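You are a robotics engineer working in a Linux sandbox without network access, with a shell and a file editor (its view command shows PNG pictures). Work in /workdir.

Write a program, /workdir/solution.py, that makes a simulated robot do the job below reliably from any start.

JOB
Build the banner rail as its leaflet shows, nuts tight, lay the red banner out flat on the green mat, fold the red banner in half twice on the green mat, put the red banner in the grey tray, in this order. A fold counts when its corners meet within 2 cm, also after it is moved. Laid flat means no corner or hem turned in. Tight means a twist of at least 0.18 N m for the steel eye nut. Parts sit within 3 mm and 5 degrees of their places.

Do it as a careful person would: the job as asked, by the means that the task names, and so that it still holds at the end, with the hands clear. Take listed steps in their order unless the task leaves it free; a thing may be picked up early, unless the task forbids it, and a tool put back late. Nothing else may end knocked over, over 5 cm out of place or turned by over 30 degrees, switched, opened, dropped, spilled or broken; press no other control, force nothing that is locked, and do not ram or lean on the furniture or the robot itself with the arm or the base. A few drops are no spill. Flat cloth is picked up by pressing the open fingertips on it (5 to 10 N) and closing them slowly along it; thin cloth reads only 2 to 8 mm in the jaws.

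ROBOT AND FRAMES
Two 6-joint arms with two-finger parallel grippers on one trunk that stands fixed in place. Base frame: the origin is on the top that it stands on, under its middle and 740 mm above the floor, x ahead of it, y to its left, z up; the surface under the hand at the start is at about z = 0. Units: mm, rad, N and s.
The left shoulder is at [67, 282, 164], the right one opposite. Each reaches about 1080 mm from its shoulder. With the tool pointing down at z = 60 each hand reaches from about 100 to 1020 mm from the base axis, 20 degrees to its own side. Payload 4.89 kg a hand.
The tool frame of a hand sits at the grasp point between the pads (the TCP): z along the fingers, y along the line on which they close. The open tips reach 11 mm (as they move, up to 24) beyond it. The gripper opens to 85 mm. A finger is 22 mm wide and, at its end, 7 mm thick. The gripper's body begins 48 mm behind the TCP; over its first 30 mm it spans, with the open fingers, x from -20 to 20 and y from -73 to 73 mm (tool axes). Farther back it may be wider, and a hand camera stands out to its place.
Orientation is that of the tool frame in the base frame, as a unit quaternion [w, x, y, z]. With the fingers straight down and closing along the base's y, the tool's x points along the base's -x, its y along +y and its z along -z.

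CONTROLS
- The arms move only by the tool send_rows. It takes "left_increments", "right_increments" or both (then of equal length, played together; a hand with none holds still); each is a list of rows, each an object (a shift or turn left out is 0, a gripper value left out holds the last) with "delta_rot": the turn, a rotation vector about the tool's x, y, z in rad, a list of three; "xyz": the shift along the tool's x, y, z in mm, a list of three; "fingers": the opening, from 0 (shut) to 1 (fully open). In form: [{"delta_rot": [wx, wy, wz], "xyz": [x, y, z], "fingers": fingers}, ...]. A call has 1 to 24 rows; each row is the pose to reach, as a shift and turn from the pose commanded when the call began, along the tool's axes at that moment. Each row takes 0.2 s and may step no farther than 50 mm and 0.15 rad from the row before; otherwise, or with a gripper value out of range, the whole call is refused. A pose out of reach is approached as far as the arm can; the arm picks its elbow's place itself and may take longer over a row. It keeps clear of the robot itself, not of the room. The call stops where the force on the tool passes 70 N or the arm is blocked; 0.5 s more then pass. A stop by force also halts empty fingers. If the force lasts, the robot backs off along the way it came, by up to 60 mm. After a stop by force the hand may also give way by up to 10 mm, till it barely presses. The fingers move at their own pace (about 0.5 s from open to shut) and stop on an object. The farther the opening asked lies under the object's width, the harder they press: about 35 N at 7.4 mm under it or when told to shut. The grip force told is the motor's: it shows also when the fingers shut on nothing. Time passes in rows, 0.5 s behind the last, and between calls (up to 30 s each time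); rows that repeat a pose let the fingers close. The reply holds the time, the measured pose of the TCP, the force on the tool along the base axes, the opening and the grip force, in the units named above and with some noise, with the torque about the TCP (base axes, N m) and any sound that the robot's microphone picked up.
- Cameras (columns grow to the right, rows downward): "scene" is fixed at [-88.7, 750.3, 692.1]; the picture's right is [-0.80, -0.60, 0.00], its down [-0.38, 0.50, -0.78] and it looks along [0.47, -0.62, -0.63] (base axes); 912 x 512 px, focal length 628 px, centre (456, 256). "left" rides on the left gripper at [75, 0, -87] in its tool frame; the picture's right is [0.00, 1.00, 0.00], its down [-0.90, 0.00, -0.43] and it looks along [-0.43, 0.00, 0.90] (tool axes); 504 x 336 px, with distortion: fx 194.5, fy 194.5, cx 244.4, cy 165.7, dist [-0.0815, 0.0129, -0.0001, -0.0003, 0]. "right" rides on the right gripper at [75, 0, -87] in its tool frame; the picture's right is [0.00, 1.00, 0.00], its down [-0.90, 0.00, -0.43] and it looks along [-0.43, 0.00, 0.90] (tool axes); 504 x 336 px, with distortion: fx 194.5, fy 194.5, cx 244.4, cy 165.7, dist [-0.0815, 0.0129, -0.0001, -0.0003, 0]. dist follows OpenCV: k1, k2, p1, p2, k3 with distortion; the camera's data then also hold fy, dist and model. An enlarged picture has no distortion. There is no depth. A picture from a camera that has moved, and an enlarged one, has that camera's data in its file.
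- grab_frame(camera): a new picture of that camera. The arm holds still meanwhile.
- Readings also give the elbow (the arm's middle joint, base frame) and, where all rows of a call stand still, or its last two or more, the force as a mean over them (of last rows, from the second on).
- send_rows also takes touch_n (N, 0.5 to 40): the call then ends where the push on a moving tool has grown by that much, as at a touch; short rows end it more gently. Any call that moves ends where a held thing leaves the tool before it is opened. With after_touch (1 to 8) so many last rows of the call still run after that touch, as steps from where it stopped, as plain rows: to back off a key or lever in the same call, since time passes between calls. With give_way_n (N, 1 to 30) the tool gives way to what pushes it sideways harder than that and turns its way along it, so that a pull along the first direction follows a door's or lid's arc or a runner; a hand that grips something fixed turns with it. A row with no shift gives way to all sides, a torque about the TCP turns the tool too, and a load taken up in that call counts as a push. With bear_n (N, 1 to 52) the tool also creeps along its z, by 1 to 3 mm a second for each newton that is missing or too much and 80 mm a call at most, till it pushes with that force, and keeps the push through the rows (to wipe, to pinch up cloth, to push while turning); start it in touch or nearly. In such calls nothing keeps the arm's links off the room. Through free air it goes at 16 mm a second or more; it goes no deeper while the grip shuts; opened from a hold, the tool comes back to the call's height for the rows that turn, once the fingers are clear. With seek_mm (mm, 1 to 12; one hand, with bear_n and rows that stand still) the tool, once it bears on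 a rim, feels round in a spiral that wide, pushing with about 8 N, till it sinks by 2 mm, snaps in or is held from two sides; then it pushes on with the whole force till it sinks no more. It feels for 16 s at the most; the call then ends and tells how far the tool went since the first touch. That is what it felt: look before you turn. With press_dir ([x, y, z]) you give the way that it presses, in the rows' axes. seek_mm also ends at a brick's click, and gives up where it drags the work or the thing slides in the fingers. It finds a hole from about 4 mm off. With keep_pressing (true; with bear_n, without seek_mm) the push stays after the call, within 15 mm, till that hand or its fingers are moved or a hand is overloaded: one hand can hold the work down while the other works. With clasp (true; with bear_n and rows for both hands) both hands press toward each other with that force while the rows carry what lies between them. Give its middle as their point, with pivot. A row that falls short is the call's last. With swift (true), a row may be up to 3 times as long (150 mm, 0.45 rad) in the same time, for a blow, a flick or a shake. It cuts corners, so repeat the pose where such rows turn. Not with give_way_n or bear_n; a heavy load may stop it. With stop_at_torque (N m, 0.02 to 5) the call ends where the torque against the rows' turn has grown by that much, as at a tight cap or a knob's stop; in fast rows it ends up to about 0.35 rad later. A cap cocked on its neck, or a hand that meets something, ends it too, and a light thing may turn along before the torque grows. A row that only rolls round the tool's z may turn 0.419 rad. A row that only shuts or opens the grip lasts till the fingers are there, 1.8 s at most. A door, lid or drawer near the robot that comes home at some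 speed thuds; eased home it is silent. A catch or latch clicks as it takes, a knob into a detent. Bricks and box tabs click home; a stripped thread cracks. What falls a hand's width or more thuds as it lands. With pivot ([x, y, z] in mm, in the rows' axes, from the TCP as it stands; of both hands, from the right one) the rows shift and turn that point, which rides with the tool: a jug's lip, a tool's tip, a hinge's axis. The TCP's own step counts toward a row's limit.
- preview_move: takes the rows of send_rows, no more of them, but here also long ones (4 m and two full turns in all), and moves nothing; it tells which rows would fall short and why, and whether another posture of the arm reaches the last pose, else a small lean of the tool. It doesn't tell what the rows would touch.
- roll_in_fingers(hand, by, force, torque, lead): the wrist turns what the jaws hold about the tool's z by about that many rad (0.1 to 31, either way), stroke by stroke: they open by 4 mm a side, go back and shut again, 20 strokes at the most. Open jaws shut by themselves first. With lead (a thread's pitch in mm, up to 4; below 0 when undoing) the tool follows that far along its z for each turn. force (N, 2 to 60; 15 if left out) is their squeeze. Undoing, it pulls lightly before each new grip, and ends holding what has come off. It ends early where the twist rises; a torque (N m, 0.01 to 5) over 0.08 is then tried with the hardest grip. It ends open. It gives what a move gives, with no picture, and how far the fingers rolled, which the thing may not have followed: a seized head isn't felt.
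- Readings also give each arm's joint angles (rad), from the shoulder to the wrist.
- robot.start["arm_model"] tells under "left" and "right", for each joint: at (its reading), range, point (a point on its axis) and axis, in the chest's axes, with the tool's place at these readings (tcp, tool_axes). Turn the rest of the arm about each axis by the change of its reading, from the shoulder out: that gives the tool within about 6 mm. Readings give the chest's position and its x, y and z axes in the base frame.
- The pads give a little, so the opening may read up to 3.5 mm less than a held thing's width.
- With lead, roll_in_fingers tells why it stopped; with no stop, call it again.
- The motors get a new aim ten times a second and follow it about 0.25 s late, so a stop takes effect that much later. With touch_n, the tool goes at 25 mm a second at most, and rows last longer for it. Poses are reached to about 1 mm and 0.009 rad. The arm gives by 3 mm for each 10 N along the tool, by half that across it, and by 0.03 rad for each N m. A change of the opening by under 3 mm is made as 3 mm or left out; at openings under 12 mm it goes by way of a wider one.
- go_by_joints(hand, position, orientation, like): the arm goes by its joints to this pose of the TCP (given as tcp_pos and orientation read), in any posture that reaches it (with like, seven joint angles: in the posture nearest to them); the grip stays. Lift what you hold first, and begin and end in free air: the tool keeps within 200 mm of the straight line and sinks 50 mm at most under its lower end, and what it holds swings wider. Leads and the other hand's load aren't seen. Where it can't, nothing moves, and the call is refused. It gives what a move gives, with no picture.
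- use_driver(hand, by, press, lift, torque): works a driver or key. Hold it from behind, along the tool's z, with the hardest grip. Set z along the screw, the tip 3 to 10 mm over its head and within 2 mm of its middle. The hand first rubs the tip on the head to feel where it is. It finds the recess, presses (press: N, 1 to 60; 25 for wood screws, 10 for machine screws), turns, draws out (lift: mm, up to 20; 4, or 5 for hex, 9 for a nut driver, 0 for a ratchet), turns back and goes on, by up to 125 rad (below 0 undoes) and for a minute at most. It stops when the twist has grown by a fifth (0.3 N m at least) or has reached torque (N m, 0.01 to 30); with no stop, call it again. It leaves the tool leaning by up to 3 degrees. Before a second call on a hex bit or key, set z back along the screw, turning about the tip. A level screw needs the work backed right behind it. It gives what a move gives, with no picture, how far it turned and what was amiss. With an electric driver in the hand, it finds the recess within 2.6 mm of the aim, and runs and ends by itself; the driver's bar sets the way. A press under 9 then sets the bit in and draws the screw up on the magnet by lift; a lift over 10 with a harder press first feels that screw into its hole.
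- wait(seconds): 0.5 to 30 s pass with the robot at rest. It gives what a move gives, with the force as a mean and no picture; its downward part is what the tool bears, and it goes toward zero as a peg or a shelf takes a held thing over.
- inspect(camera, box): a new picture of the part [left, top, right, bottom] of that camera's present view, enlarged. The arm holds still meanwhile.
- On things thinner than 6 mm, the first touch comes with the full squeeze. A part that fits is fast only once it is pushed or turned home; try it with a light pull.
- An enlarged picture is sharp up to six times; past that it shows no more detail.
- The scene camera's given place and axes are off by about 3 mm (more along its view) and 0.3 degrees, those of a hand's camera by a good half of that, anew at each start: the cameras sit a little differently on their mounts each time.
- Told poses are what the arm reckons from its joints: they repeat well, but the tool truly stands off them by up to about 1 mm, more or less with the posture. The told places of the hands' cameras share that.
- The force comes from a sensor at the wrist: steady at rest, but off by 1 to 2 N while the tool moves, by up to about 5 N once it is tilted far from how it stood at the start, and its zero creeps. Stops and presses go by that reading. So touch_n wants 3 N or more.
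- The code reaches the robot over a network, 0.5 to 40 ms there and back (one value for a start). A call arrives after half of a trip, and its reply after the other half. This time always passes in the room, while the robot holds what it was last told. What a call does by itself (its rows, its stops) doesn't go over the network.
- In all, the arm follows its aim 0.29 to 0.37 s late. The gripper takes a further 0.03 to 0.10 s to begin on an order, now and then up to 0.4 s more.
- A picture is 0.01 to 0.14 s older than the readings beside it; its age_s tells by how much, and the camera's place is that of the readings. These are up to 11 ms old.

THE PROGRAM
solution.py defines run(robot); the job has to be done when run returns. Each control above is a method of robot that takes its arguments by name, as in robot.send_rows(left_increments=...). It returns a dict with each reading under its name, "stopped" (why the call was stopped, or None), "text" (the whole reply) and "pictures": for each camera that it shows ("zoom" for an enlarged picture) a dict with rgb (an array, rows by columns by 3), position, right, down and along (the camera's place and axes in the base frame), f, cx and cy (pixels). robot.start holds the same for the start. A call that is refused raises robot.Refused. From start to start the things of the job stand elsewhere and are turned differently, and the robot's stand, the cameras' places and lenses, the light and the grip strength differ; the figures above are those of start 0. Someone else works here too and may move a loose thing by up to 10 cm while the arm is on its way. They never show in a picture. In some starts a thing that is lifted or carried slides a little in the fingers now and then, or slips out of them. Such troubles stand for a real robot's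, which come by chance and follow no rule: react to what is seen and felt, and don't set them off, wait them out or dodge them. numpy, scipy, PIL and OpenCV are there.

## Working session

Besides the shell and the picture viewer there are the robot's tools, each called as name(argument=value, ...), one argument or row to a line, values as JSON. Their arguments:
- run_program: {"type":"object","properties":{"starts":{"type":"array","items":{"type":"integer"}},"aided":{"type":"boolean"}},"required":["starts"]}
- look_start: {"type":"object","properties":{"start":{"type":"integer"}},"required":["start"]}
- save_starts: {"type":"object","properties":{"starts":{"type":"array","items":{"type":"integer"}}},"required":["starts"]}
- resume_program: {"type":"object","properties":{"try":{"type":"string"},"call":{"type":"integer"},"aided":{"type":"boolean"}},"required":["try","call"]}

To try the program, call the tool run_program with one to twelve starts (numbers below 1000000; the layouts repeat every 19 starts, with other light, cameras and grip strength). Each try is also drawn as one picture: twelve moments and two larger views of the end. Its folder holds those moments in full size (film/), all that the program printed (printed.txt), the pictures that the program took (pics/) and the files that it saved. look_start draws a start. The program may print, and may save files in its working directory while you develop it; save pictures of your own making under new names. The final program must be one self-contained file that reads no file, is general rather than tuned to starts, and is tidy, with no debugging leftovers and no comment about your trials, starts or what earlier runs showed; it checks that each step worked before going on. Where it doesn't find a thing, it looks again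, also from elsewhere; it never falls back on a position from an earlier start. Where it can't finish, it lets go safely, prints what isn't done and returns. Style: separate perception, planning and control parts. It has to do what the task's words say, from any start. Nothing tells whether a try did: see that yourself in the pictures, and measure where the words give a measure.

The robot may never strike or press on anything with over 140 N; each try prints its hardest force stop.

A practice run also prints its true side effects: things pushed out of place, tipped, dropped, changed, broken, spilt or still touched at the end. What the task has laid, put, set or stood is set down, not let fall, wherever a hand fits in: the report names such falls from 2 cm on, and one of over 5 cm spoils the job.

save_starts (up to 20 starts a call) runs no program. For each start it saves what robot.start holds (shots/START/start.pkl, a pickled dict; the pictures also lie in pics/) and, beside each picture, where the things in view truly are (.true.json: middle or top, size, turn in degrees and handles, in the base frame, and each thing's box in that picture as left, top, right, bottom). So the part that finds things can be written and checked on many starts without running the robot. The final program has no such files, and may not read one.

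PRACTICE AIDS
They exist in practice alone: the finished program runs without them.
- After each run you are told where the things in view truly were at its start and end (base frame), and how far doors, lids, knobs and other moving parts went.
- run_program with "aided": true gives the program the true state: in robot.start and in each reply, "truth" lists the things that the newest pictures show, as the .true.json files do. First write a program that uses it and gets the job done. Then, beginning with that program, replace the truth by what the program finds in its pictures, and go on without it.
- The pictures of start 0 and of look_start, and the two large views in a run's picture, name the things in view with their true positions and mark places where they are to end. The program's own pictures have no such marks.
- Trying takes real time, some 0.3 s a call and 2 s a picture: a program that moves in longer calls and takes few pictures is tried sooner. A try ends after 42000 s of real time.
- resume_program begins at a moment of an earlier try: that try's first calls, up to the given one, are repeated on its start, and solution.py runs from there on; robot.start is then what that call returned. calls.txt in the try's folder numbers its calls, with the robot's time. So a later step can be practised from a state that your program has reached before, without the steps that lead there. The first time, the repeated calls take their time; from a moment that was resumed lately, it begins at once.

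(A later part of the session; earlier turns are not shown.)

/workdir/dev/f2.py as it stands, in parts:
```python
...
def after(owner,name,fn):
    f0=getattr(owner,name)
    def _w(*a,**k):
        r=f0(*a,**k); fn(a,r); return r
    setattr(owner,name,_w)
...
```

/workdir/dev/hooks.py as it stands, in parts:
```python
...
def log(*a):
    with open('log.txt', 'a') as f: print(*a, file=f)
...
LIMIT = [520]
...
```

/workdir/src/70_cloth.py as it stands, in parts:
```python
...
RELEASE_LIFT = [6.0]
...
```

```bash
cd /workdir && wc -l src/*.py && cat dev/v6.py && cat dev/build.sh && cat src/70_cloth.py
```

```text
   121 src/10_geometry.py
   232 src/20_vision.py
    98 src/22_shapes.py
   155 src/24_find.py
   249 src/30_banner.py
   119 src/40_grasps.py
   433 src/45_pinches.py
   152 src/50_arms.py
   101 src/52_eyes.py
   445 src/60_rail.py
   587 src/70_cloth.py
    32 src/80_run.py
  2724 total
import os
def start_no():
    try: return int(os.getcwd().rsplit('start',1)[-1])
    except ValueError: return 0
LIMIT[0]=430
def variants(robot):
    k=start_no()%2
    globals()['FOLD_SPARE']=[3.5,5.5][k]
    log('   = VAR%d'%k)
after(Sheet,'juts',lambda a,r:log('   = JUT%.0f,%.0f'%tuple(r)))
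#!/bin/sh
cd /workdir; extra=""; for n in "$@"; do extra="$extra dev/$n.py"; done
cat src/*.py dev/hooks.py $extra > solution.py && python -c "import ast;ast.parse(open('solution.py').read())"

# ======================================================================================
# Control: handling cloth
# ======================================================================================

SURVEY_HALF = vec(200, 340)
RELEASE_LIFT = [6.0]
LOOKOUTS = ((400, -480), (250, -100), (480, 100))


class Fingers:
    """Looks at the banner, pinches it up, carries it, lets it go and slides it."""

    def __init__(self, arms, eyes, scene):
        self.arms, self.eyes, self.scene = arms, eyes, scene

    def standby(self, hand):
        return at_height(on_mat(self.scene.mat, 30, SIDE[hand] * 440), 280), tool(ahead_of(self.scene.mat))

    def look_over(self, xy, height=370.0):
        """Takes the right hand high above a place, and the left one out of its way."""
        arms, mat = self.arms, self.scene.mat
        away = xy - ARM_BASE["right"]
        xy = ARM_BASE["right"] + unit(away) * np.clip(norm(away), 290, 750)
        if arms.position("left")[1] < xy[1] + 120 or norm(arms.position("left") - arms.position("right")) < 300:
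            aside = aloft("right", at_height(on_mat(mat, -60, -190), 230), ahead_of(mat))
            arms.travel({"left": self.standby("left"), "right": aside}, 140, opening=44)
        arms.travel({"left": self.standby("left"), "right": (at_height(xy, height), tool(ahead_of(mat)))}, 140, opening=44)

    def survey(self):
        """The banner as the right hand sees it from above."""
        mat = self.scene.mat
        self.look_over(on_mat(mat, -20, 0))
        cloth = find_cloth(self.eyes.area("right", mat.xy, SURVEY_HALF), mat, mat.xy, SURVEY_HALF)
        if cloth and not cloth.cut_off:
            return cloth
        for lookout in (None,) + LOOKOUTS:
            if lookout:
                self.look_over(vec(*lookout))
            cloth = find_cloth(self.eyes.whole("right"), mat, mat.xy, vec(400, 700), 2.5)
            if cloth:
                self.look_over(vec(cloth.centre[0] + 30, min(cloth.centre[1], mat.xy[1] + 120)))
                return find_cloth(self.eyes.area("right", cloth.centre, 290), mat, cloth.centre, 290) or cloth
        raise Failed("the banner is not to be seen")

    def find_raised_corner(self, sheet):
        """The index of a corner that stands up, or None. Seen from outside, such a corner seems cut short."""
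        self.arms.travel({hand: self.standby(hand) for hand in HANDS}, 140, opening=44)
        gaps = []
        for index, corner in enumerate(sheet.corners):
            near = find_cloth(self.eyes.area(HANDS[index // 2], corner, 110), self.scene.mat, corner, 110)
            gaps.append(near.tip_near(corner).gap if near else 0.0)
        return int(np.argmax(gaps)) if max(gaps) > RAISED_GAP else None

    def tips(self, hand):
        position, axes = self.arms.aim[hand]
        return position + TIP_REACH * axes[:, 2]

    def holds(self, hand):
        return self.arms.width(hand) > 0.4

    def carry(self, stages, **options):
        """Follows stages with cloth in the hands that they name."""
        self.arms.follow(stages, **options)
        for hand in HANDS:
            goals = [stage[hand][0] for stage in stages if hand in stage]
            if goals and not self.holds(hand):
                raise Mishap(f"the banner slipped out of the {hand} hand")
            if goals:
                self.arms.expect_at(hand, goals[-1], 15.0)

    def rise(self, hands, height, step=30):
        self.arms.follow([{hand: (self.arms.position(hand) + height * UP,) for hand in hands}], step=step)

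    def come_over(self, touches, cloth, thickness):
        """Brings the hands over their spots and sees that the cloth, if one is given, lies where it lay."""
        over = {touch.hand: hovering(touch, 76)[:2] for touch in touches}
        idle = other(touches[0].hand)
        if idle not in over and not 0.4 < self.arms.width(idle) < 16:
            over[idle] = self.standby(idle)
        self.arms.travel(over, 130, opening=max(touches[0].opening, 20))
        if cloth:
            self.expect_unmoved(touches[-1], cloth, 1.5 * thickness)

    def come_down(self, touches, cloth, thickness):
        self.come_over(touches, cloth, thickness)
        self.arms.follow([{touch.hand: hovering(touch, thickness) for touch in touches}], step=30)

    def expect_unmoved(self, touch, cloth, slack):
        """Compares what a hand sees round its spot with the cloth as it was seen before."""
        near = find_cloth(self.eyes.area(touch.hand, touch.spot, 100), self.scene.mat, touch.spot, 100, 2.0)
        if near:
            depths = cloth.depth(near.plan.xy[near.plan.seen])
            if np.mean(np.where(near.mask[near.plan.seen], depths < -slack, depths > slack)) < 0.06:
                return
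        raise Mishap("the banner is no longer where it was seen")

    def press(self, strokes, force, gap):
        """Presses on the cloth, gap below the fingertips, and runs {hand: [(level shift, opening)]} on it."""
        tracks = {}
        for hand, stroke in strokes.items():
            position, axes = self.arms.aim[hand]
            tracks[hand] = [(position, axes, None)] * (3 + math.ceil(gap / 3)) + [
                (position + at_height(shift, 0), axes, opening) for shift, opening in stroke]
        self.arms.play(tracks, bear_n=force)

    def pinch(self, pinches, cloth, thickness):
        """Pinches the cloth up a little; puts it back and says so if a hand has nothing."""
        self.come_down(pinches, cloth, thickness)
        count = max(3, round(pinches[0].opening / 15))
        strokes = {pinch.hand: [(pinch.inward * share * pinch.drift * pinch.opening / 2, pinch.opening * (1 - share))
                                for share in [*np.arange(1, count + 1) / count, 1]] for pinch in pinches}
        self.press(strokes, 7.0, thickness)
        self.rise(strokes, 25, 13)
        caught = all(map(self.holds, strokes))
        if not caught:
            self.rise(strokes, -20, 20)
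            self.unpinch(pinches)
        return caught

    def unpinch(self, pinches, extra=0.0):
        """Sets the fingertips down and spreads the ridge between them, the outer one going further by extra."""
        self.press({pinch.hand: [(-pinch.inward * share * (pinch.drift * pinch.opening / 2 + extra), pinch.opening * share)
                                 for share in (1 / 3, 2 / 3, 1, 1)] for pinch in pinches}, 5.0, 6.0)
        self.rise([pinch.hand for pinch in pinches], 60)

    def draw_off(self, hand, position, axes):
        """Eases the jaws and takes them off the cloth by way of a pose, which lays the held ridge down."""
        halfway = (self.arms.aim[hand][0] + position) / 2
        self.arms.follow([{hand: pose} for pose in (
            (None, None, 18), (halfway, axes), (position, axes, 38), (), (position + 50 * UP,))], step=25)

    def back_off(self, hand, lift=3.0):
        """Lifts the jaws a little, so that they open clear of what lies beneath, and backs them straight off the cloth."""
        tips, axes = self.tips(hand), self.arms.aim[hand][1]
        self.arms.follow([{hand: (*in_reach(hand, tips + rise * UP - back * axes[:, 2], axes), opening), "rows": 2}
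                          for rise, back, opening in ((lift, 0, None), (lift, 0, 16), (lift, 45, 16), (45, 45, 38))])

    def slide(self, slides, cloth=None):
        """Feels for the banner, leans on it by the arms' own spring and moves it over the mat."""
        arms = self.arms
        self.come_down(slides, cloth, 6.0)
        self.press({slide.hand: [] for slide in slides}, 6.0, 9.0)
        starts = {slide.hand: arms.position(slide.hand) + 6.0 * arms.GIVE * slide.axes[:, 2] for slide in slides}
        arms.follow([{slide.hand: (starts[slide.hand] + at_height(share * slide.shift, 0),) for slide in slides}
                     for share in (0, 1)], step=12)
        self.rise(starts, 40)

    def wipe(self, wipes, cloth):
        """Runs the shut fingertips just clear of the cloth, which tips over what stands up, and presses at the end."""
        self.come_over(wipes, cloth, 6.0)
        self.arms.follow([{wipe.hand: hovering(wipe._replace(spot=wipe.spot + share * wipe.shift), gap) for wipe in wipes}
                          for share, gap in ((0, 5), (0.24, 4.5), (0.44, 8), (0.76, 7), (1, 4))], step=25)
        self.press({wipe.hand: [] for wipe in wipes}, 8.0, 4.0)
        self.arms.follow([{wipe.hand: (self.arms.position(wipe.hand) + height * UP, None, opening) for wipe in wipes}
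                          for height, opening in ((20, 0), (50, 30))])

    def recover(self):
        """After a mishap: lays what is still held on the mat, and draws the hands up and out."""
        arms, mat = self.arms, self.scene.mat
        holding = [hand for hand in HANDS if 0.4 < arms.width(hand) < 16]
        if holding:
            spread = 130 if len(holding) > 1 else 190
            yaws = {hand: split_yaw(arms.aim[hand][1])[0] for hand in holding}
            lift = {hand: aloft(hand, at_height(self.tips(hand), max(self.tips(hand)[2], 110)), yaws[hand]) for hand in holding}
            over, down = ({hand: aloft(hand, at_height(on_mat(mat, 30, SIDE[hand] * spread), height), yaws[hand])
                           for hand in holding} for height in (110, 22))
            arms.follow([lift, over, down], step=40)
        arms.follow([{hand: (None, None, 44) for hand in HANDS}])
        for hand in HANDS:
            self.withdraw(hand)

    def withdraw(self, hand):
        """Draws a hand up and out; where the robot itself is in the way, it first edges aside."""
        for _ in range(5):
            tips = self.tips(hand)
            away = tips[:2] - ARM_BASE[hand]
            clear = at_height(ARM_BASE[hand] + unit(away) * max(norm(away), 270), np.clip(tips[2] + 30, 110, 400))
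            position, axes = in_reach(hand, clear, self.arms.aim[hand][1])
            self.arms.move(hand, position, axes)
            if norm(self.arms.position(hand) - position) < 10 or not self.arms.edge_aside(hand):
                return


class Spreader:
    """Opens the banner.

    Hung from one corner it trails the opposite one. Laid by these two it shows a third, which has a
    long hem in common with the first; laid by that hem it opens. What is left is slid out.
    """

    def __init__(self, arms, eyes, scene, fingers):
        self.arms, self.eyes, self.scene, self.fingers = arms, eyes, scene, fingers
        self.misses, self.hem_lays, self.corner_lays, self.held_side = 0, 0, 0, 0.0
        self.pulled_side = self.bunch = None
        self.tried = []  # what was done to the open banner since it was last laid

    def improve(self, sheet):
        """Takes one step toward a flat banner."""
        if not (sheet.is_open() and self.smooth(sheet) or self.by_hem(sheet)):
            self.by_corners(sheet.cloth)

    def lay_down_corner(self, sheet):
        """Lays the flat banner anew by the hem on which a corner stands up; tells whether there was one."""
        index = self.fingers.find_raised_corner(sheet) if self.corner_lays < 3 else None
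        if index is not None:
            self.corner_lays, self.held_side = self.corner_lays + 1, 1.0 if index in (1, 2) else -1.0
            if not self.by_hem(sheet):
                self.by_corners(sheet.cloth)
        return index is not None

    def smooth(self, sheet):
        """Wipes the tips down, then pulls out slack and opens corners by turns; tells whether there is hope in it."""
        tried, index = self.tried, int(np.argmax(sheet.gaps))
        if "wipe" not in tried:
            tried.append("wipe")
            for count, wipes in enumerate(corner_wipes(sheet, self.scene)):
                self.fingers.wipe(wipes, None if count else sheet.cloth)
            return True
        if not sheet.lies_on(self.scene.mat, 8):
            slides = placing_slides(sheet, self.scene) if tried.count("place") < 3 else None
            if slides:
                tried.append("place")
                self.fingers.slide(slides, sheet.cloth)
            return bool(slides)
        wide = sheet.gaps[index] > 2.4 * EAR_GAP
        if sheet.gaps[index] >= EAR_GAP and (tried[-1] == "stretch" or wide and tried[-1] != "scrape"):
            moves = scrape_slides(sheet, index, self.scene) if tried.count("scrape") < 2 else None
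            if moves:
                tried.append("scrape")
                self.fingers.slide(moves[0], sheet.cloth)
                self.fingers.slide(moves[1])
                return True
            if wide:
                return False
        self.pulled_side, slides = stretch_slides(sheet, self.scene, self.pulled_side, 17 + 4 * tried.count("stretch"))
        if not slides or tried.count("stretch") >= 4:
            return False
        tried.append("stretch")
        self.fingers.slide(slides, sheet.cloth)
        return True

    def pinch(self, pinches, cloth, thickness):
        self.misses += 1
        if not self.fingers.pinch(pinches, cloth, thickness):
            raise Mishap("the fingers did not get the banner")
        self.misses = 0

    def by_hem(self, sheet):
        """Lays the banner by the ends of a long hem; tells whether it had one worth taking."""
        cloth = sheet.cloth
        if self.misses > 1 or self.hem_lays >= (3 if cloth.area > 0.85 * BANNER_SIZE.prod() else 1):
            return False
        for a, b, side in sorted(long_hems(cloth, self.scene.mat), key=lambda hem: (2 * self.held_side + 1) * hem[2]):
            pinches = [leg_pinch(hand, cloth, tip, [leg_toward(tip, partner.xy, 0.9)], self.scene, 6 * self.misses)
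                       for hand, tip, partner in (("left", a, b), ("right", b, a))]
            if all(pinches) and (side != self.held_side or cloth.area > 0.9 * BANNER_SIZE.prod()):
                self.pinch(pinches, cloth, 7)
                self.hem_lays += 1
                self.lay_by_hem(pinches, side)
                return True
        return False

    def by_corners(self, cloth):
        """Hangs the banner from its likeliest corner, lays it by a diagonal and, if it can, goes on to a hem."""
        first, front = self.take_first_corner(cloth)
        self.hem_lays, self.held_side, self.bunch, self.tried = 0, 0.0, None, []
< truncated lines 295-337 >
...t"), 18), pinch.yaw)},
                          {"right": (None, None, 44), "rows": 2}], step=30)

    def look_from_left(self, middle, half):
        mat = self.scene.mat
        self.arms.travel({"left": (at_height(on_mat(mat, -25, 120), 310), tool(ahead_of(mat)))}, 200, opening=44)
        if not self.fingers.holds("right"):
            raise Mishap("the banner slipped out of the right hand")
        return find_cloth(self.eyes.area("left", middle, half), mat, middle, half)

    def take_opposite_corner(self):
        """Pinches the trailing end with the left hand."""
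        held = self.fingers.tips("right")
        for attempt in range(3):
            cloth = self.look_from_left(on_mat(self.scene.mat, 0, 110), vec(170, 230))
            tips = [tip for tip in (cloth.tips() if cloth else []) if norm(tip.xy - held[:2]) > 270]
            if not tips:
                return None
            tip = max(tips, key=lambda tip: norm(tip.xy - held[:2]) + 12 * cornerness(tip))
            toward = unit(held[:2] - tip.xy)
            legs = sorted(tip.legs, key=lambda leg: -min(leg.length, 80) - 20 * leg.along @ toward)
            pinch = leg_pinch("left", cloth, tip, legs, self.scene, 6 * attempt)
            if pinch and self.fingers.pinch([pinch], cloth, 9):
                pinch.pull_along(toward)
                return pinch
        return None

    def take_next_corner(self, first):
        """Pinches, with the left hand, a corner on top that has a long hem in common with the right hand's."""
        mat, held = self.scene.mat, self.fingers.tips("right")[:2]
        for attempt in range(2):
            cloth = self.look_from_left(on_mat(mat, -10, 40), vec(190, 260))
            tips = [tip for tip in (cloth.tips() if cloth else []) if 330 < norm(tip.xy - held) < 445
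                    and (held - tip.xy) @ direction(ahead_of(mat)) > 100 and leg_toward(tip, held, 0.85)]
            tip = max(tips, key=cornerness, default=None)
            if tip is None or cornerness(tip) < 0 or not tip.front:
                return None
            pinch = leg_pinch("left", cloth, tip, [leg_toward(tip, held, 0.85)], self.scene, 6 * attempt)
            if pinch and self.fingers.pinch([pinch], cloth, 7):
                first.slant = math.pi / 2 * round(first.slant / (math.pi / 2) + 0.5)
                return pinch
        return None

    def lay_by_hem(self, pinches, side):
        self.held_side, self.tried = side, []
        self.lay(pinches, side, 250, (-165, 140) if side > 0 else (185, -108), 375, 45)
        self.fingers.unpinch(pinches, 20)

    def abreast(self, pinches, ahead, left, gap, height):
        """A stage with both hands side by side over the mat."""
        spots = {hand: on_mat(self.scene.mat, ahead, left + SIDE[hand] * gap / 2) for hand in HANDS}
        return {pinch.hand: aloft(pinch.hand, at_height(spots[pinch.hand], height), pinch.yaw) for pinch in pinches}

    def tauten(self, stage_for, gap, longest):
        """Widens the gap between the hands until the cloth pulls; returns the gap."""
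        arms, way = self.arms, at_height(self.scene.mat.basis[0], 0)
        slack = arms.force("right") - arms.force("left")
        while gap < longest:
            pull = (arms.force("right") - arms.force("left") - slack) @ way / 2
            if pull > 0.9:
                return gap - min(10.0, 2 * pull)
            gap = min(longest, gap + (20 if pull < 0.4 else 10))
            self.fingers.carry([stage_for(gap), {}, {}])
        return gap

    def lay(self, pinches, way, depth, course, longest, left):
        """Lifts the banner by two pinches until it hangs by depth, and draws it over the mat as it comes down."""
        mat, (start, end) = self.scene.mat, course
        tips = {hand: self.fingers.tips(hand) for hand in HANDS}
        gap = min(longest, norm(tips["left"] - tips["right"]))
        changes = {pinch.hand: pinch.turn_to_partner(mat) for pinch in pinches}
        stages = []
        for share, height in ((0.3, 0.5 * depth), (0.65, 0.9 * depth), (1.0, depth + 45)):
            stages.append({})
            for pinch in pinches:
                goal = on_mat(mat, start, left + SIDE[pinch.hand] * gap / 2)
                xy = goal + (1 - share) * (tips[pinch.hand][:2] - goal)
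                yaw = pinch.yaw - (1 - share) * changes[pinch.hand]
                stages[-1][pinch.hand] = aloft(pinch.hand, at_height(xy, height), yaw)
        self.fingers.carry(stages + [{"rows": 3}], step=45)
        gap = self.tauten(lambda gap: self.abreast(pinches, start, left, gap, depth + 45), gap, longest)
        stages = [self.abreast(pinches, start + way * ahead, left, gap - 8 * (height < 50), height)
                  for ahead, height in descent(depth, abs(end - start))]
        last = {"rows": 2}
        for pinch in pinches:
            spot = on_mat(mat, end, left + SIDE[pinch.hand] * (gap / 2 - 20))
            axes = stance(pinch.hand, [spot, spot - pinch.inward * 42], pinch.yaw, pinch.opening, self.scene)
            axes = aloft(pinch.hand, at_height(spot, 0), pinch.yaw)[1] if axes is None else axes
            last[pinch.hand] = by_tips(at_height(spot, MAT_TOP + 7 + 11 * abs(axes[2, 0])), axes)
        self.fingers.carry(stages + [last], step=42)


class Folder:
    """Hangs the banner by its middle and lays it down halved, then turns its far half over onto the near one."""

    def __init__(self, arms, eyes, scene, fingers):
        self.arms, self.eyes, self.scene, self.fingers = arms, eyes, scene, fingers

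    def fold(self, sheet, pinches):
        self.first_fold(sheet, pinches)
        self.second_fold(self.find_flap())

    def held_at(self, pinches, middle, height, tilt):
        """A stage with the held line across the mat and the hands leaning to the left by tilt."""
        mat, line, stage = self.scene.mat, pinches[0].spot - pinches[1].spot, {}
        for pinch in pinches:
            spot = middle + direction(ahead_of(mat)) * SIDE[pinch.hand] * norm(line) / 2
            axes = leaned(turn(UP * wrap(ahead_of(mat) - heading(line))) @ pinch.axes, mat.angle, tilt)
            stage[pinch.hand] = in_reach(pinch.hand, at_height(spot, height), axes)
        return stage

    def first_fold(self, sheet, pinches):
        """Ends with the fold between the arms, and its far end still in the left hand."""
        mat, fingers = self.scene.mat, self.fingers
        if not fingers.pinch(pinches, sheet.cloth, 6):
            raise Mishap("the fingers did not get the banner")
        start, end = fold_course(mat)
        fingers.carry([{pinch.hand: (self.arms.aim[pinch.hand][0] + 100 * UP,) for pinch in pinches},
                       self.held_at(pinches, start, HALF_HANG + 24, 0.3), {"rows": 7}], step=30)
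        fingers.carry([self.held_at(pinches, start + (end - start) * run / FOLD_RUN, height, tilt)
                       for run, height, tilt in FOLD_DESCENT], step=30)
        fingers.draw_off("right", *self.held_at(pinches, end + 35 * mat.basis[0], 28, 0.6)["right"])

    def find_flap(self):
        """Looks at the halved banner and sees that its loose hems lie on one another."""
        mat, held = self.scene.mat, self.fingers.tips("left")
        middle = held[:2] - 128 * direction(ahead_of(mat)) - 100 * mat.basis[0]
        self.arms.travel({"right": aloft("right", at_height(middle - 70 * mat.basis[0], 270), ahead_of(mat))}, 85, opening=85)
        cloth = find_cloth(self.eyes.area("right", middle, vec(185, 160)), mat, middle, vec(185, 160))
        sheet = cloth and Sheet(cloth, mat)
        flap = sheet and Flap(sheet.corners[3], sheet.corners[2], held)
        if not (flap and sheet.has_even_hems() and norm(flap.places["left"] - (HALF_HANG, FOLD_INSET)) < 20):
            raise Mishap("the first fold is not even")
        return flap

    def second_fold(self, flap):
        """Ends with all four corners at the near right, and the first fold at the left."""
        arms, fingers = self.arms, self.fingers
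        position, axes = flap.clamping()
        arms.travel({"right": (position - 80 * axes[:, 2], axes)}, 140, opening=85)
        fingers.carry(flap.raising(), step=30)
        self.clamp(position)
        fingers.carry(flap.standing(), step=25)
        fingers.carry(flap.laying(self.find_near_corner(flap)), step=25)
        fingers.back_off("right", RELEASE_LIFT[0])
        fingers.back_off("left")

    def clamp(self, position):
        self.arms.follow([{"right": (position,)}] + [{"right": (None, None, opening)} for opening in (65, 45, 28, 12, 0, 0)], step=25)
        if self.arms.width("right") < 1.7:
            self.fingers.back_off("right")
            raise Mishap("the right hand did not get both layers")

    def find_near_corner(self, flap):
        """Where the corner that stays on the mat has been dragged to."""
        former = flap.near_corner()
        cloth = find_cloth(self.eyes.area("right", former, 85), self.scene.mat, former, 85)
        corner = cloth and cloth.tip_at(np.argmax(cloth.outline @ (flap.inward - flap.along)[:2])).xy
        if corner is None or norm(corner - former) > 40:
            raise Mishap("the banner did not stay on its place")
        return corner


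class Stower:
    """Hangs the folded banner by its four corners and lays it down along the tray."""

    def __init__(self, arms, eyes, scene, fingers):
        self.arms, self.eyes, self.scene, self.fingers = arms, eyes, scene, fingers

    def find_tray(self):
        scene = self.scene
        for guess in [scene.tray or beside(scene.mat)] + [Box(xy, ahead_of(scene.mat), TRAY_SIZE) for xy in LOOKOUTS]:
            self.fingers.look_over(guess.xy + (40, 0), 340)
            scene.tray = find_tray(self.eyes.whole("right"), guess, vec(240, 200))
            if scene.tray:
                return
        raise Failed("the grey tray was not found")

    def approach(self, sheet):
        """Finds the tray, brings both hands over the packet and sees that it has not been moved; returns it."""
        self.find_tray()
        packet = Packet(sheet)
        wide, (position, axes) = packet.arching(85), packet.entering()[0]
        self.arms.travel({"left": hovering(wide, 76)[:2], "right": (position - 130 * axes[:, 2], axes)}, 130, opening=85)
        self.fingers.expect_unmoved(wide, sheet.cloth, 14)
        return packet

    def stow(self, packet):
        arms, fingers, scene = self.arms, self.fingers, self.scene
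        self.raise_fold(packet)
        self.clamp(packet)
        arms.travel({"left": fingers.standby("left")}, 140, opening=44)
        fingers.carry(packet.lifting(), step=30)
        arms.travel(packet.over(scene.tray, -60, 275, 1.4), 275, 40, 0.145)
        scene.tray = find_tray(self.eyes.whole("right"), scene.tray, 120) or scene.tray
        fingers.carry(packet.laying(scene.tray), step=25)
        tips, axes, out = fingers.tips("right"), arms.aim["right"][1], at_height(scene.tray.basis[0], 0)
        arms.follow([{"right": (*by_tips(tips + out * run + UP * rise, axes), opening), "rows": 2}
                     for run, rise, opening in ((0, 0, 16), (14, 14, 20), (28, 45, 20), (28, 90, 38))], step=25)

    def raise_fold(self, packet):
        """Lowers both hands, and humps the packet up with the left one."""
        arms, wide = self.arms, packet.arching(85)
        arms.follow([{"left": hovering(wide, 8.4), "right": (*packet.entering()[0], packet.OPENING)}, {}], step=25)
        self.fingers.press({"left": []}, 7.0, 9.0)
        sunk = arms.aim["left"][0] - hovering(wide, 0)[0]
        openings = (85, 78, 70, 61, 52, 42, 42, 42, 42)
        poses = [hovering(packet.arching(opening), 0) for opening in openings[1:]]
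        arms.play({"left": [(position + sunk, axes, opening) for (position, axes, _), opening in zip(poses, openings)]})

    def clamp(self, packet):
        arms = self.arms
        arms.follow([{"right": pose} for pose in packet.entering()[1:]], step=8)
        arms.expect_at("right", packet.entering()[-1][0])
        arms.follow(packet.clamping())
        position = arms.aim["left"][0]
        arms.follow([{"left": (position + 8 * UP, None, 56)}, {"left": (position + 90 * UP,)}], step=30)
        if arms.width("right") < 3.75:
            position, axes = packet.knife(*packet.CLAMPED, 2)
            arms.follow([{"right": (position, axes, packet.OPENING), "rows": 3}, {"right": (position - 70 * axes[:, 2],)}], step=25)
            raise Mishap("the right hand did not get all four layers")

    def survey(self):
        """The banner in the tray, or None if it is not seen there."""
        tray = self.scene.tray
        self.fingers.look_over(tray.xy + (50, 0), 300)
        view = self.eyes.area("right", tray.xy, 200)
        tray = self.scene.tray = find_tray(view, tray, 60) or tray
        return find_cloth(view, Box(tray.xy, tray.angle, TRAY_SIZE - 24), tray.xy, 200, z=TRAY_FLOOR + 5)


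class BannerJob:
    """Looks at the banner again and again, and does what its state calls for."""

    def __init__(self, arms, eyes, scene):
        self.scene, self.fingers = scene, Fingers(arms, eyes, scene)
        self.spreader = Spreader(arms, eyes, scene, self.fingers)
        self.folder = Folder(arms, eyes, scene, self.fingers)
        self.stower = Stower(arms, eyes, scene, self.fingers)
        self.folded = False  # both folds went as planned, and no hand has touched the banner since

    def do(self):
        mishaps = 0
        for _ in range(150):
            try:
                if self.step(afresh=mishaps > 2):
                    return
                mishaps = 0
            except Mishap as mishap:
                print("trying again:", mishap)
                mishaps += 1
                self.fingers.recover()
        raise Failed("the banner did not get into the tray" if self.folded else "the banner did not come flat and folded")

    def step(self, afresh):
        """Takes the next step, or begins afresh; tells whether the banner lies folded in the tray afterwards."""
        mat = self.scene.mat
        sheet = Sheet(self.fingers.survey(), mat)
        if self.folded and not afresh and sheet.is_quartered(2) and sheet.lies_on(mat, 15):
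            packet = self.stower.approach(sheet)
            self.folded = False
            self.stower.stow(packet)
            return self.is_stowed()
        self.folded = False
        pinches = sheet.is_flat() and sheet.lies_on(mat, 8) and self.spreader.tried and fold_pinches(sheet, self.scene)
        if afresh:
            self.spreader.by_corners(sheet.cloth)
        elif not pinches:
            self.spreader.improve(sheet)
        elif not self.spreader.lay_down_corner(sheet):
            self.folder.fold(sheet, pinches)
            self.folded = True
        return False

    def is_stowed(self):
        cloth = self.stower.survey()
        sheet = cloth and Sheet(cloth, self.scene.tray)
        return bool(sheet) and sheet.is_quartered(0) and sheet.lies_on(self.scene.tray, 5)
```

```bash
cd /workdir && tail -40 runs/079_start365/log.txt; cat src/80_run.py
```

```text
1   pic 001___init__
2   pic 002___init__
3 166.5 recover<go  l(254.3,-97.7,29.6) F(-0.5,0.2,-0.6) T0.00 j2.14 w44.8 r(247.2,-186.1,39.3) F(-0.7,2.3,0.4) T0.02 j-0.84 w44.8 
   C v (142,-168,8) (147,-169,4) (139,-166,5) (138,-157,8) open 0.23 top 46.0
4 167.8 withdraw<recover  l(252.9,-96.9,130.4) F(-0.6,0.2,-1.5) T-0.02 j2.14 w44.8 
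   C v (142,-168,8) (147,-169,4) (139,-166,5) (138,-157,8) open 0.25 top 47.0
5 168.6 withdraw<recover  r(247.0,-186.0,40.1) F(-0.8,2.1,0.2) T-0.02 j-0.84 w44.8 
   C v (142,-168,8) (147,-169,4) (139,-166,5) (138,-157,8) open 0.25 top 47.0
7 169.5 edge_aside<withdraw  r(271.3,-179.6,40.0) F(-1.8,2.3,-0.5) T-0.10 j-0.78 w44.8 
   C v (145,-169,8) (149,-169,4) (141,-167,5) (140,-157,8) open 0.25 top 37.0
8 170.5 withdraw<recover  r(270.8,-179.6,126.2) F(-0.6,1.7,-1.1) T-0.02 j-0.75 w44.8 
   C v (144,-168,8) (147,-168,4) (140,-166,5) (139,-156,8) open 0.26 top 24.0
recovered
9 172.4 look_over<survey  l(350.3,289.8,278.3) F(-0.3,0.6,-0.4) T-0.02 j-0.02 w44.8 r(267.6,-337.2,254.1) F(0.2,-0.2,0.0) T-0.03 j-0.11 w44.8 
10 173.8 look_over<survey  l(351.5,290.0,278.3) F(0.5,0.0,0.1) T-0.01 j-0.01 w44.8 r(302.0,-148.4,370.4) F(0.4,-0.9,0.6) T0.00 j0.47 w44.8 
11   pic 003_survey
   C survey (144,-168,8) (147,-168,4) (140,-166,5) (139,-156,8) open 0.26 top 24.0
   = STEP survey area 0.27/S15
   = sheet sides (219.6,141.1,223.1,140.8) gaps (2.7,2.0,4.1,2.0) dents (3.2,1.4,1.8,0.9) skew 7 (343.5,2.5) (209.0,45.2) (138.2,-166.3) (273.4,-205.6)
real 26.716859817504883


# ======================================================================================
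# The job
# ======================================================================================

def let_go_safely(bench, banner):
    """Sets down whatever is held and lifts the hands clear."""
    try:
        if bench.held:
            bench.recover()
        elif bench.scene.mat:
            banner.fingers.recover()
    except (Mishap, Failed) as trouble:
        print("the hands are not clear:", trouble)


def run(robot):
    arms, scene = Arms(robot), Scene()
    eyes = Eyes(arms)
    bench, banner = Bench(arms, eyes, scene), BannerJob(arms, eyes, scene)
    undone = "the rail, and laying out, folding and putting away the banner"
    try:
        bench.overview()
        RailBuilder(arms, eyes, scene, bench).build()
        undone = "the banner is not folded in the tray"
        banner.do()
    except (Mishap, Failed) as trouble:
        let_go_safely(bench, banner)
        print(f"not done: {undone} ({trouble})")
    else:
        print("done: the rail is built and the banner lies folded in the tray")
```

```bash
cd /workdir && cat > dev/v6.py <<'EOF'
import os
def start_no():
    try: return int(os.getcwd().rsplit('start',1)[-1])
    except ValueError: return 0
LIMIT[0]=520
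def variants(robot):
    k=start_no()%2
    RELEASE_LIFT[0]=[6.0,10.0][k]
    log('   = VAR%d'%k)
after(Sheet,'juts',lambda a,r:log('   = JUT%.0f,%.0f'%tuple(r)))
EOF
cat dev/f2.py | head -60; cat dev/v4.py; cat dev/dr.py; dev/build.sh f2 v4 v6 && echo built
```

```text
def print(*a, file=None):
    if file is None: log('   PRINT', *a)
    else: file.write(' '.join(map(str, a)) + '\n')
def banner():
    for t in TRUTH.get('now', []):
        if t['name']=='red banner': return t
def corners(): return np.array(banner()['own_corners'],float)
def spread():
    t=banner()
    if not t: return -1
    c=corners(); return max(norm(a-b) for a in c for b in c)
def pairs():
    t=banner()
    if not t: return -1
    c=corners(); d=lambda i,j:norm(c[i]-c[j])
    return min(max(d(0,1),d(2,3)),max(d(0,3),d(1,2)))
def logc(tag):
    t=banner()
    if t: log('   C',tag,*[f1(c).replace('.0','') for c in t['own_corners']],'open',t['lies_open'],'top',t['top_z'])
def after(owner,name,fn):
    f0=getattr(owner,name)
    def _w(*a,**k):
        r=f0(*a,**k); fn(a,r); return r
    setattr(owner,name,_w)
def before(owner,name,fn):
    f0=getattr(owner,name)
    def _w(*a,**k):
        fn(a); return f0(*a,**k)
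    setattr(owner,name,_w)
def showp(p): return '[%s %s in%.0f yaw%.2f]'%(p.hand[0],f1(p.spot),math.degrees(heading(p.inward)),p.yaw)
def _survey(a,r):
    logc('survey'); t=banner(); tag=''
    if t: tag='/S%.0f'%spread() if spread()<80 else '/P%.0f'%pairs() if pairs()<70 else '/o%.2f'%t['lies_open'] if isinstance(t['lies_open'],float) else ''
    log('   = STEP survey area %.2f%s'%(r.area/BANNER_SIZE.prod(),tag))
after(Fingers,'survey',_survey)
after(Sheet,'__init__',lambda a,r:log('   = sheet sides',f1(a[0].sides),'gaps',f1(a[0].gaps),'dents',f1(a[0].dents),'skew %.0f'%a[0].skew,*map(f1,a[0].corners)))
before(Fingers,'pinch',lambda a:log('   = pinch',*map(showp,a[1])))
after(Fingers,'pinch',lambda a,r:logc('pinched %s'%r))
before(Fingers,'unpinch',lambda a:logc('laid'))
before(Fingers,'draw_off',lambda a:logc('laid'))
before(Fingers,'back_off',lambda a:logc('laid'))
after(Folder,'find_flap',lambda a,r:log('   = flap',f1(r.origin),'half %.1f'%r.half,f1(r.places['left']),'P%.0f'%pairs()))
before(Fingers,'slide',lambda a:log('   = slide',*['%s%s+%s'%(s.hand[0],f1(s.spot),f1(s.shift)) for s in a[1]]))
after(Spreader,'smooth',lambda a,r:r and log('   = '+a[0].tried[-1][:3].upper()))
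after(Spreader,'tauten',lambda a,r:logc('taut %.0f'%r))
after(Spreader,'take_first_corner',lambda a,r:log('   = COR'))
after(Spreader,'take_opposite_corner',lambda a,r:log('   = OPP' if r else '   = NOOPP'))
after(Spreader,'take_next_corner',lambda a,r:log('   = NXT%.0f'%math.degrees(a[1].slant) if r else '   = NONXT'))
after(Spreader,'by_hem',lambda a,r:r and log('   = HEM%+d'%a[0].held_side))
after(Spreader,'look_from_left',lambda a,r:(logc('look'),r and log('   = tips',*['%s k%.1f d%.0f'%(f1(t.xy),cornerness(t),norm(at_height(t.xy,4)-a[0].fingers.tips('right'))) for t in r.tips()])))
before(Folder,'first_fold',lambda a:log('   = FLAT'))
before(Folder,'second_fold',lambda a:log('   = FOLD2'))
before(Stower,'stow',lambda a:log('   = STOW'))
after(Stower,'survey',lambda a,r:(logc('tray'),log('   = END/S%.0f'%spread())))
VERB=[0]
_c1=Arms.call
def _call2(self,control,**k):
    r=_c1(self,control,**k)
    if VERB[0] and control=='send_rows': logc('v')
after(Folder,'find_near_corner',lambda a,r:log('   = near',f1(r),'drift',f1(r-a[1].near_corner())))
after(Stower,'clamp',lambda a,r:(log('   = WID%.1f'%a[0].arms.width('right')),shot(a[0].arms,'clamped',('right',))))
after(Stower,'raise_fold',lambda a,r:shot(a[0].arms,'arch',('right',)))
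before(Packet,'clamping',lambda a:shot(TRUTH['arms'],'under',('right',)))
before(Stower,'stow',lambda a:TRUTH.__setitem__('arms',a[0].arms))
after(BannerJob,'is_stowed',lambda a,r:log('   = STOWED%d'%r))
before(Fingers,'find_raised_corner',lambda a:TRUTH.__setitem__('ears',[]))
after(Cloth,'tip_near',lambda a,r:TRUTH.get('ears',[]).append(r.gap))
after(Fingers,'find_raised_corner',lambda a,r:(log('   = raised',r,f1(TRUTH['ears'])),r is not None and log('   = EAR')))
import re,glob,sys,numpy as np
def C(l): return np.array([[float(x) for x in m.split(',')] for m in re.findall(r'\(([-\d.,]+)\)',l)[:4]])
for run in sys.argv[1:]:
  for f in sorted(glob.glob('/workdir/runs/%s_start*/log.txt'%run)):
    L=open(f).read().split('\n')
    for i,l in enumerate(L):
        if re.search(r'(draw_off|back_off|let_go\w*)<second_fold\s+r',l):
            a=C(L[i-1]); b=C(L[i+1]); prev=[x for x in L[:i] if 'carry<second' in x][-1]
            print(f.split('/')[-2][-12:],re.search(r'r\([^)]*\) F\([^)]*\)',prev)[0],'moved',(b-a)[:,:2].mean(0).round(0),'z',a[:,2],b[:,2])
built
```

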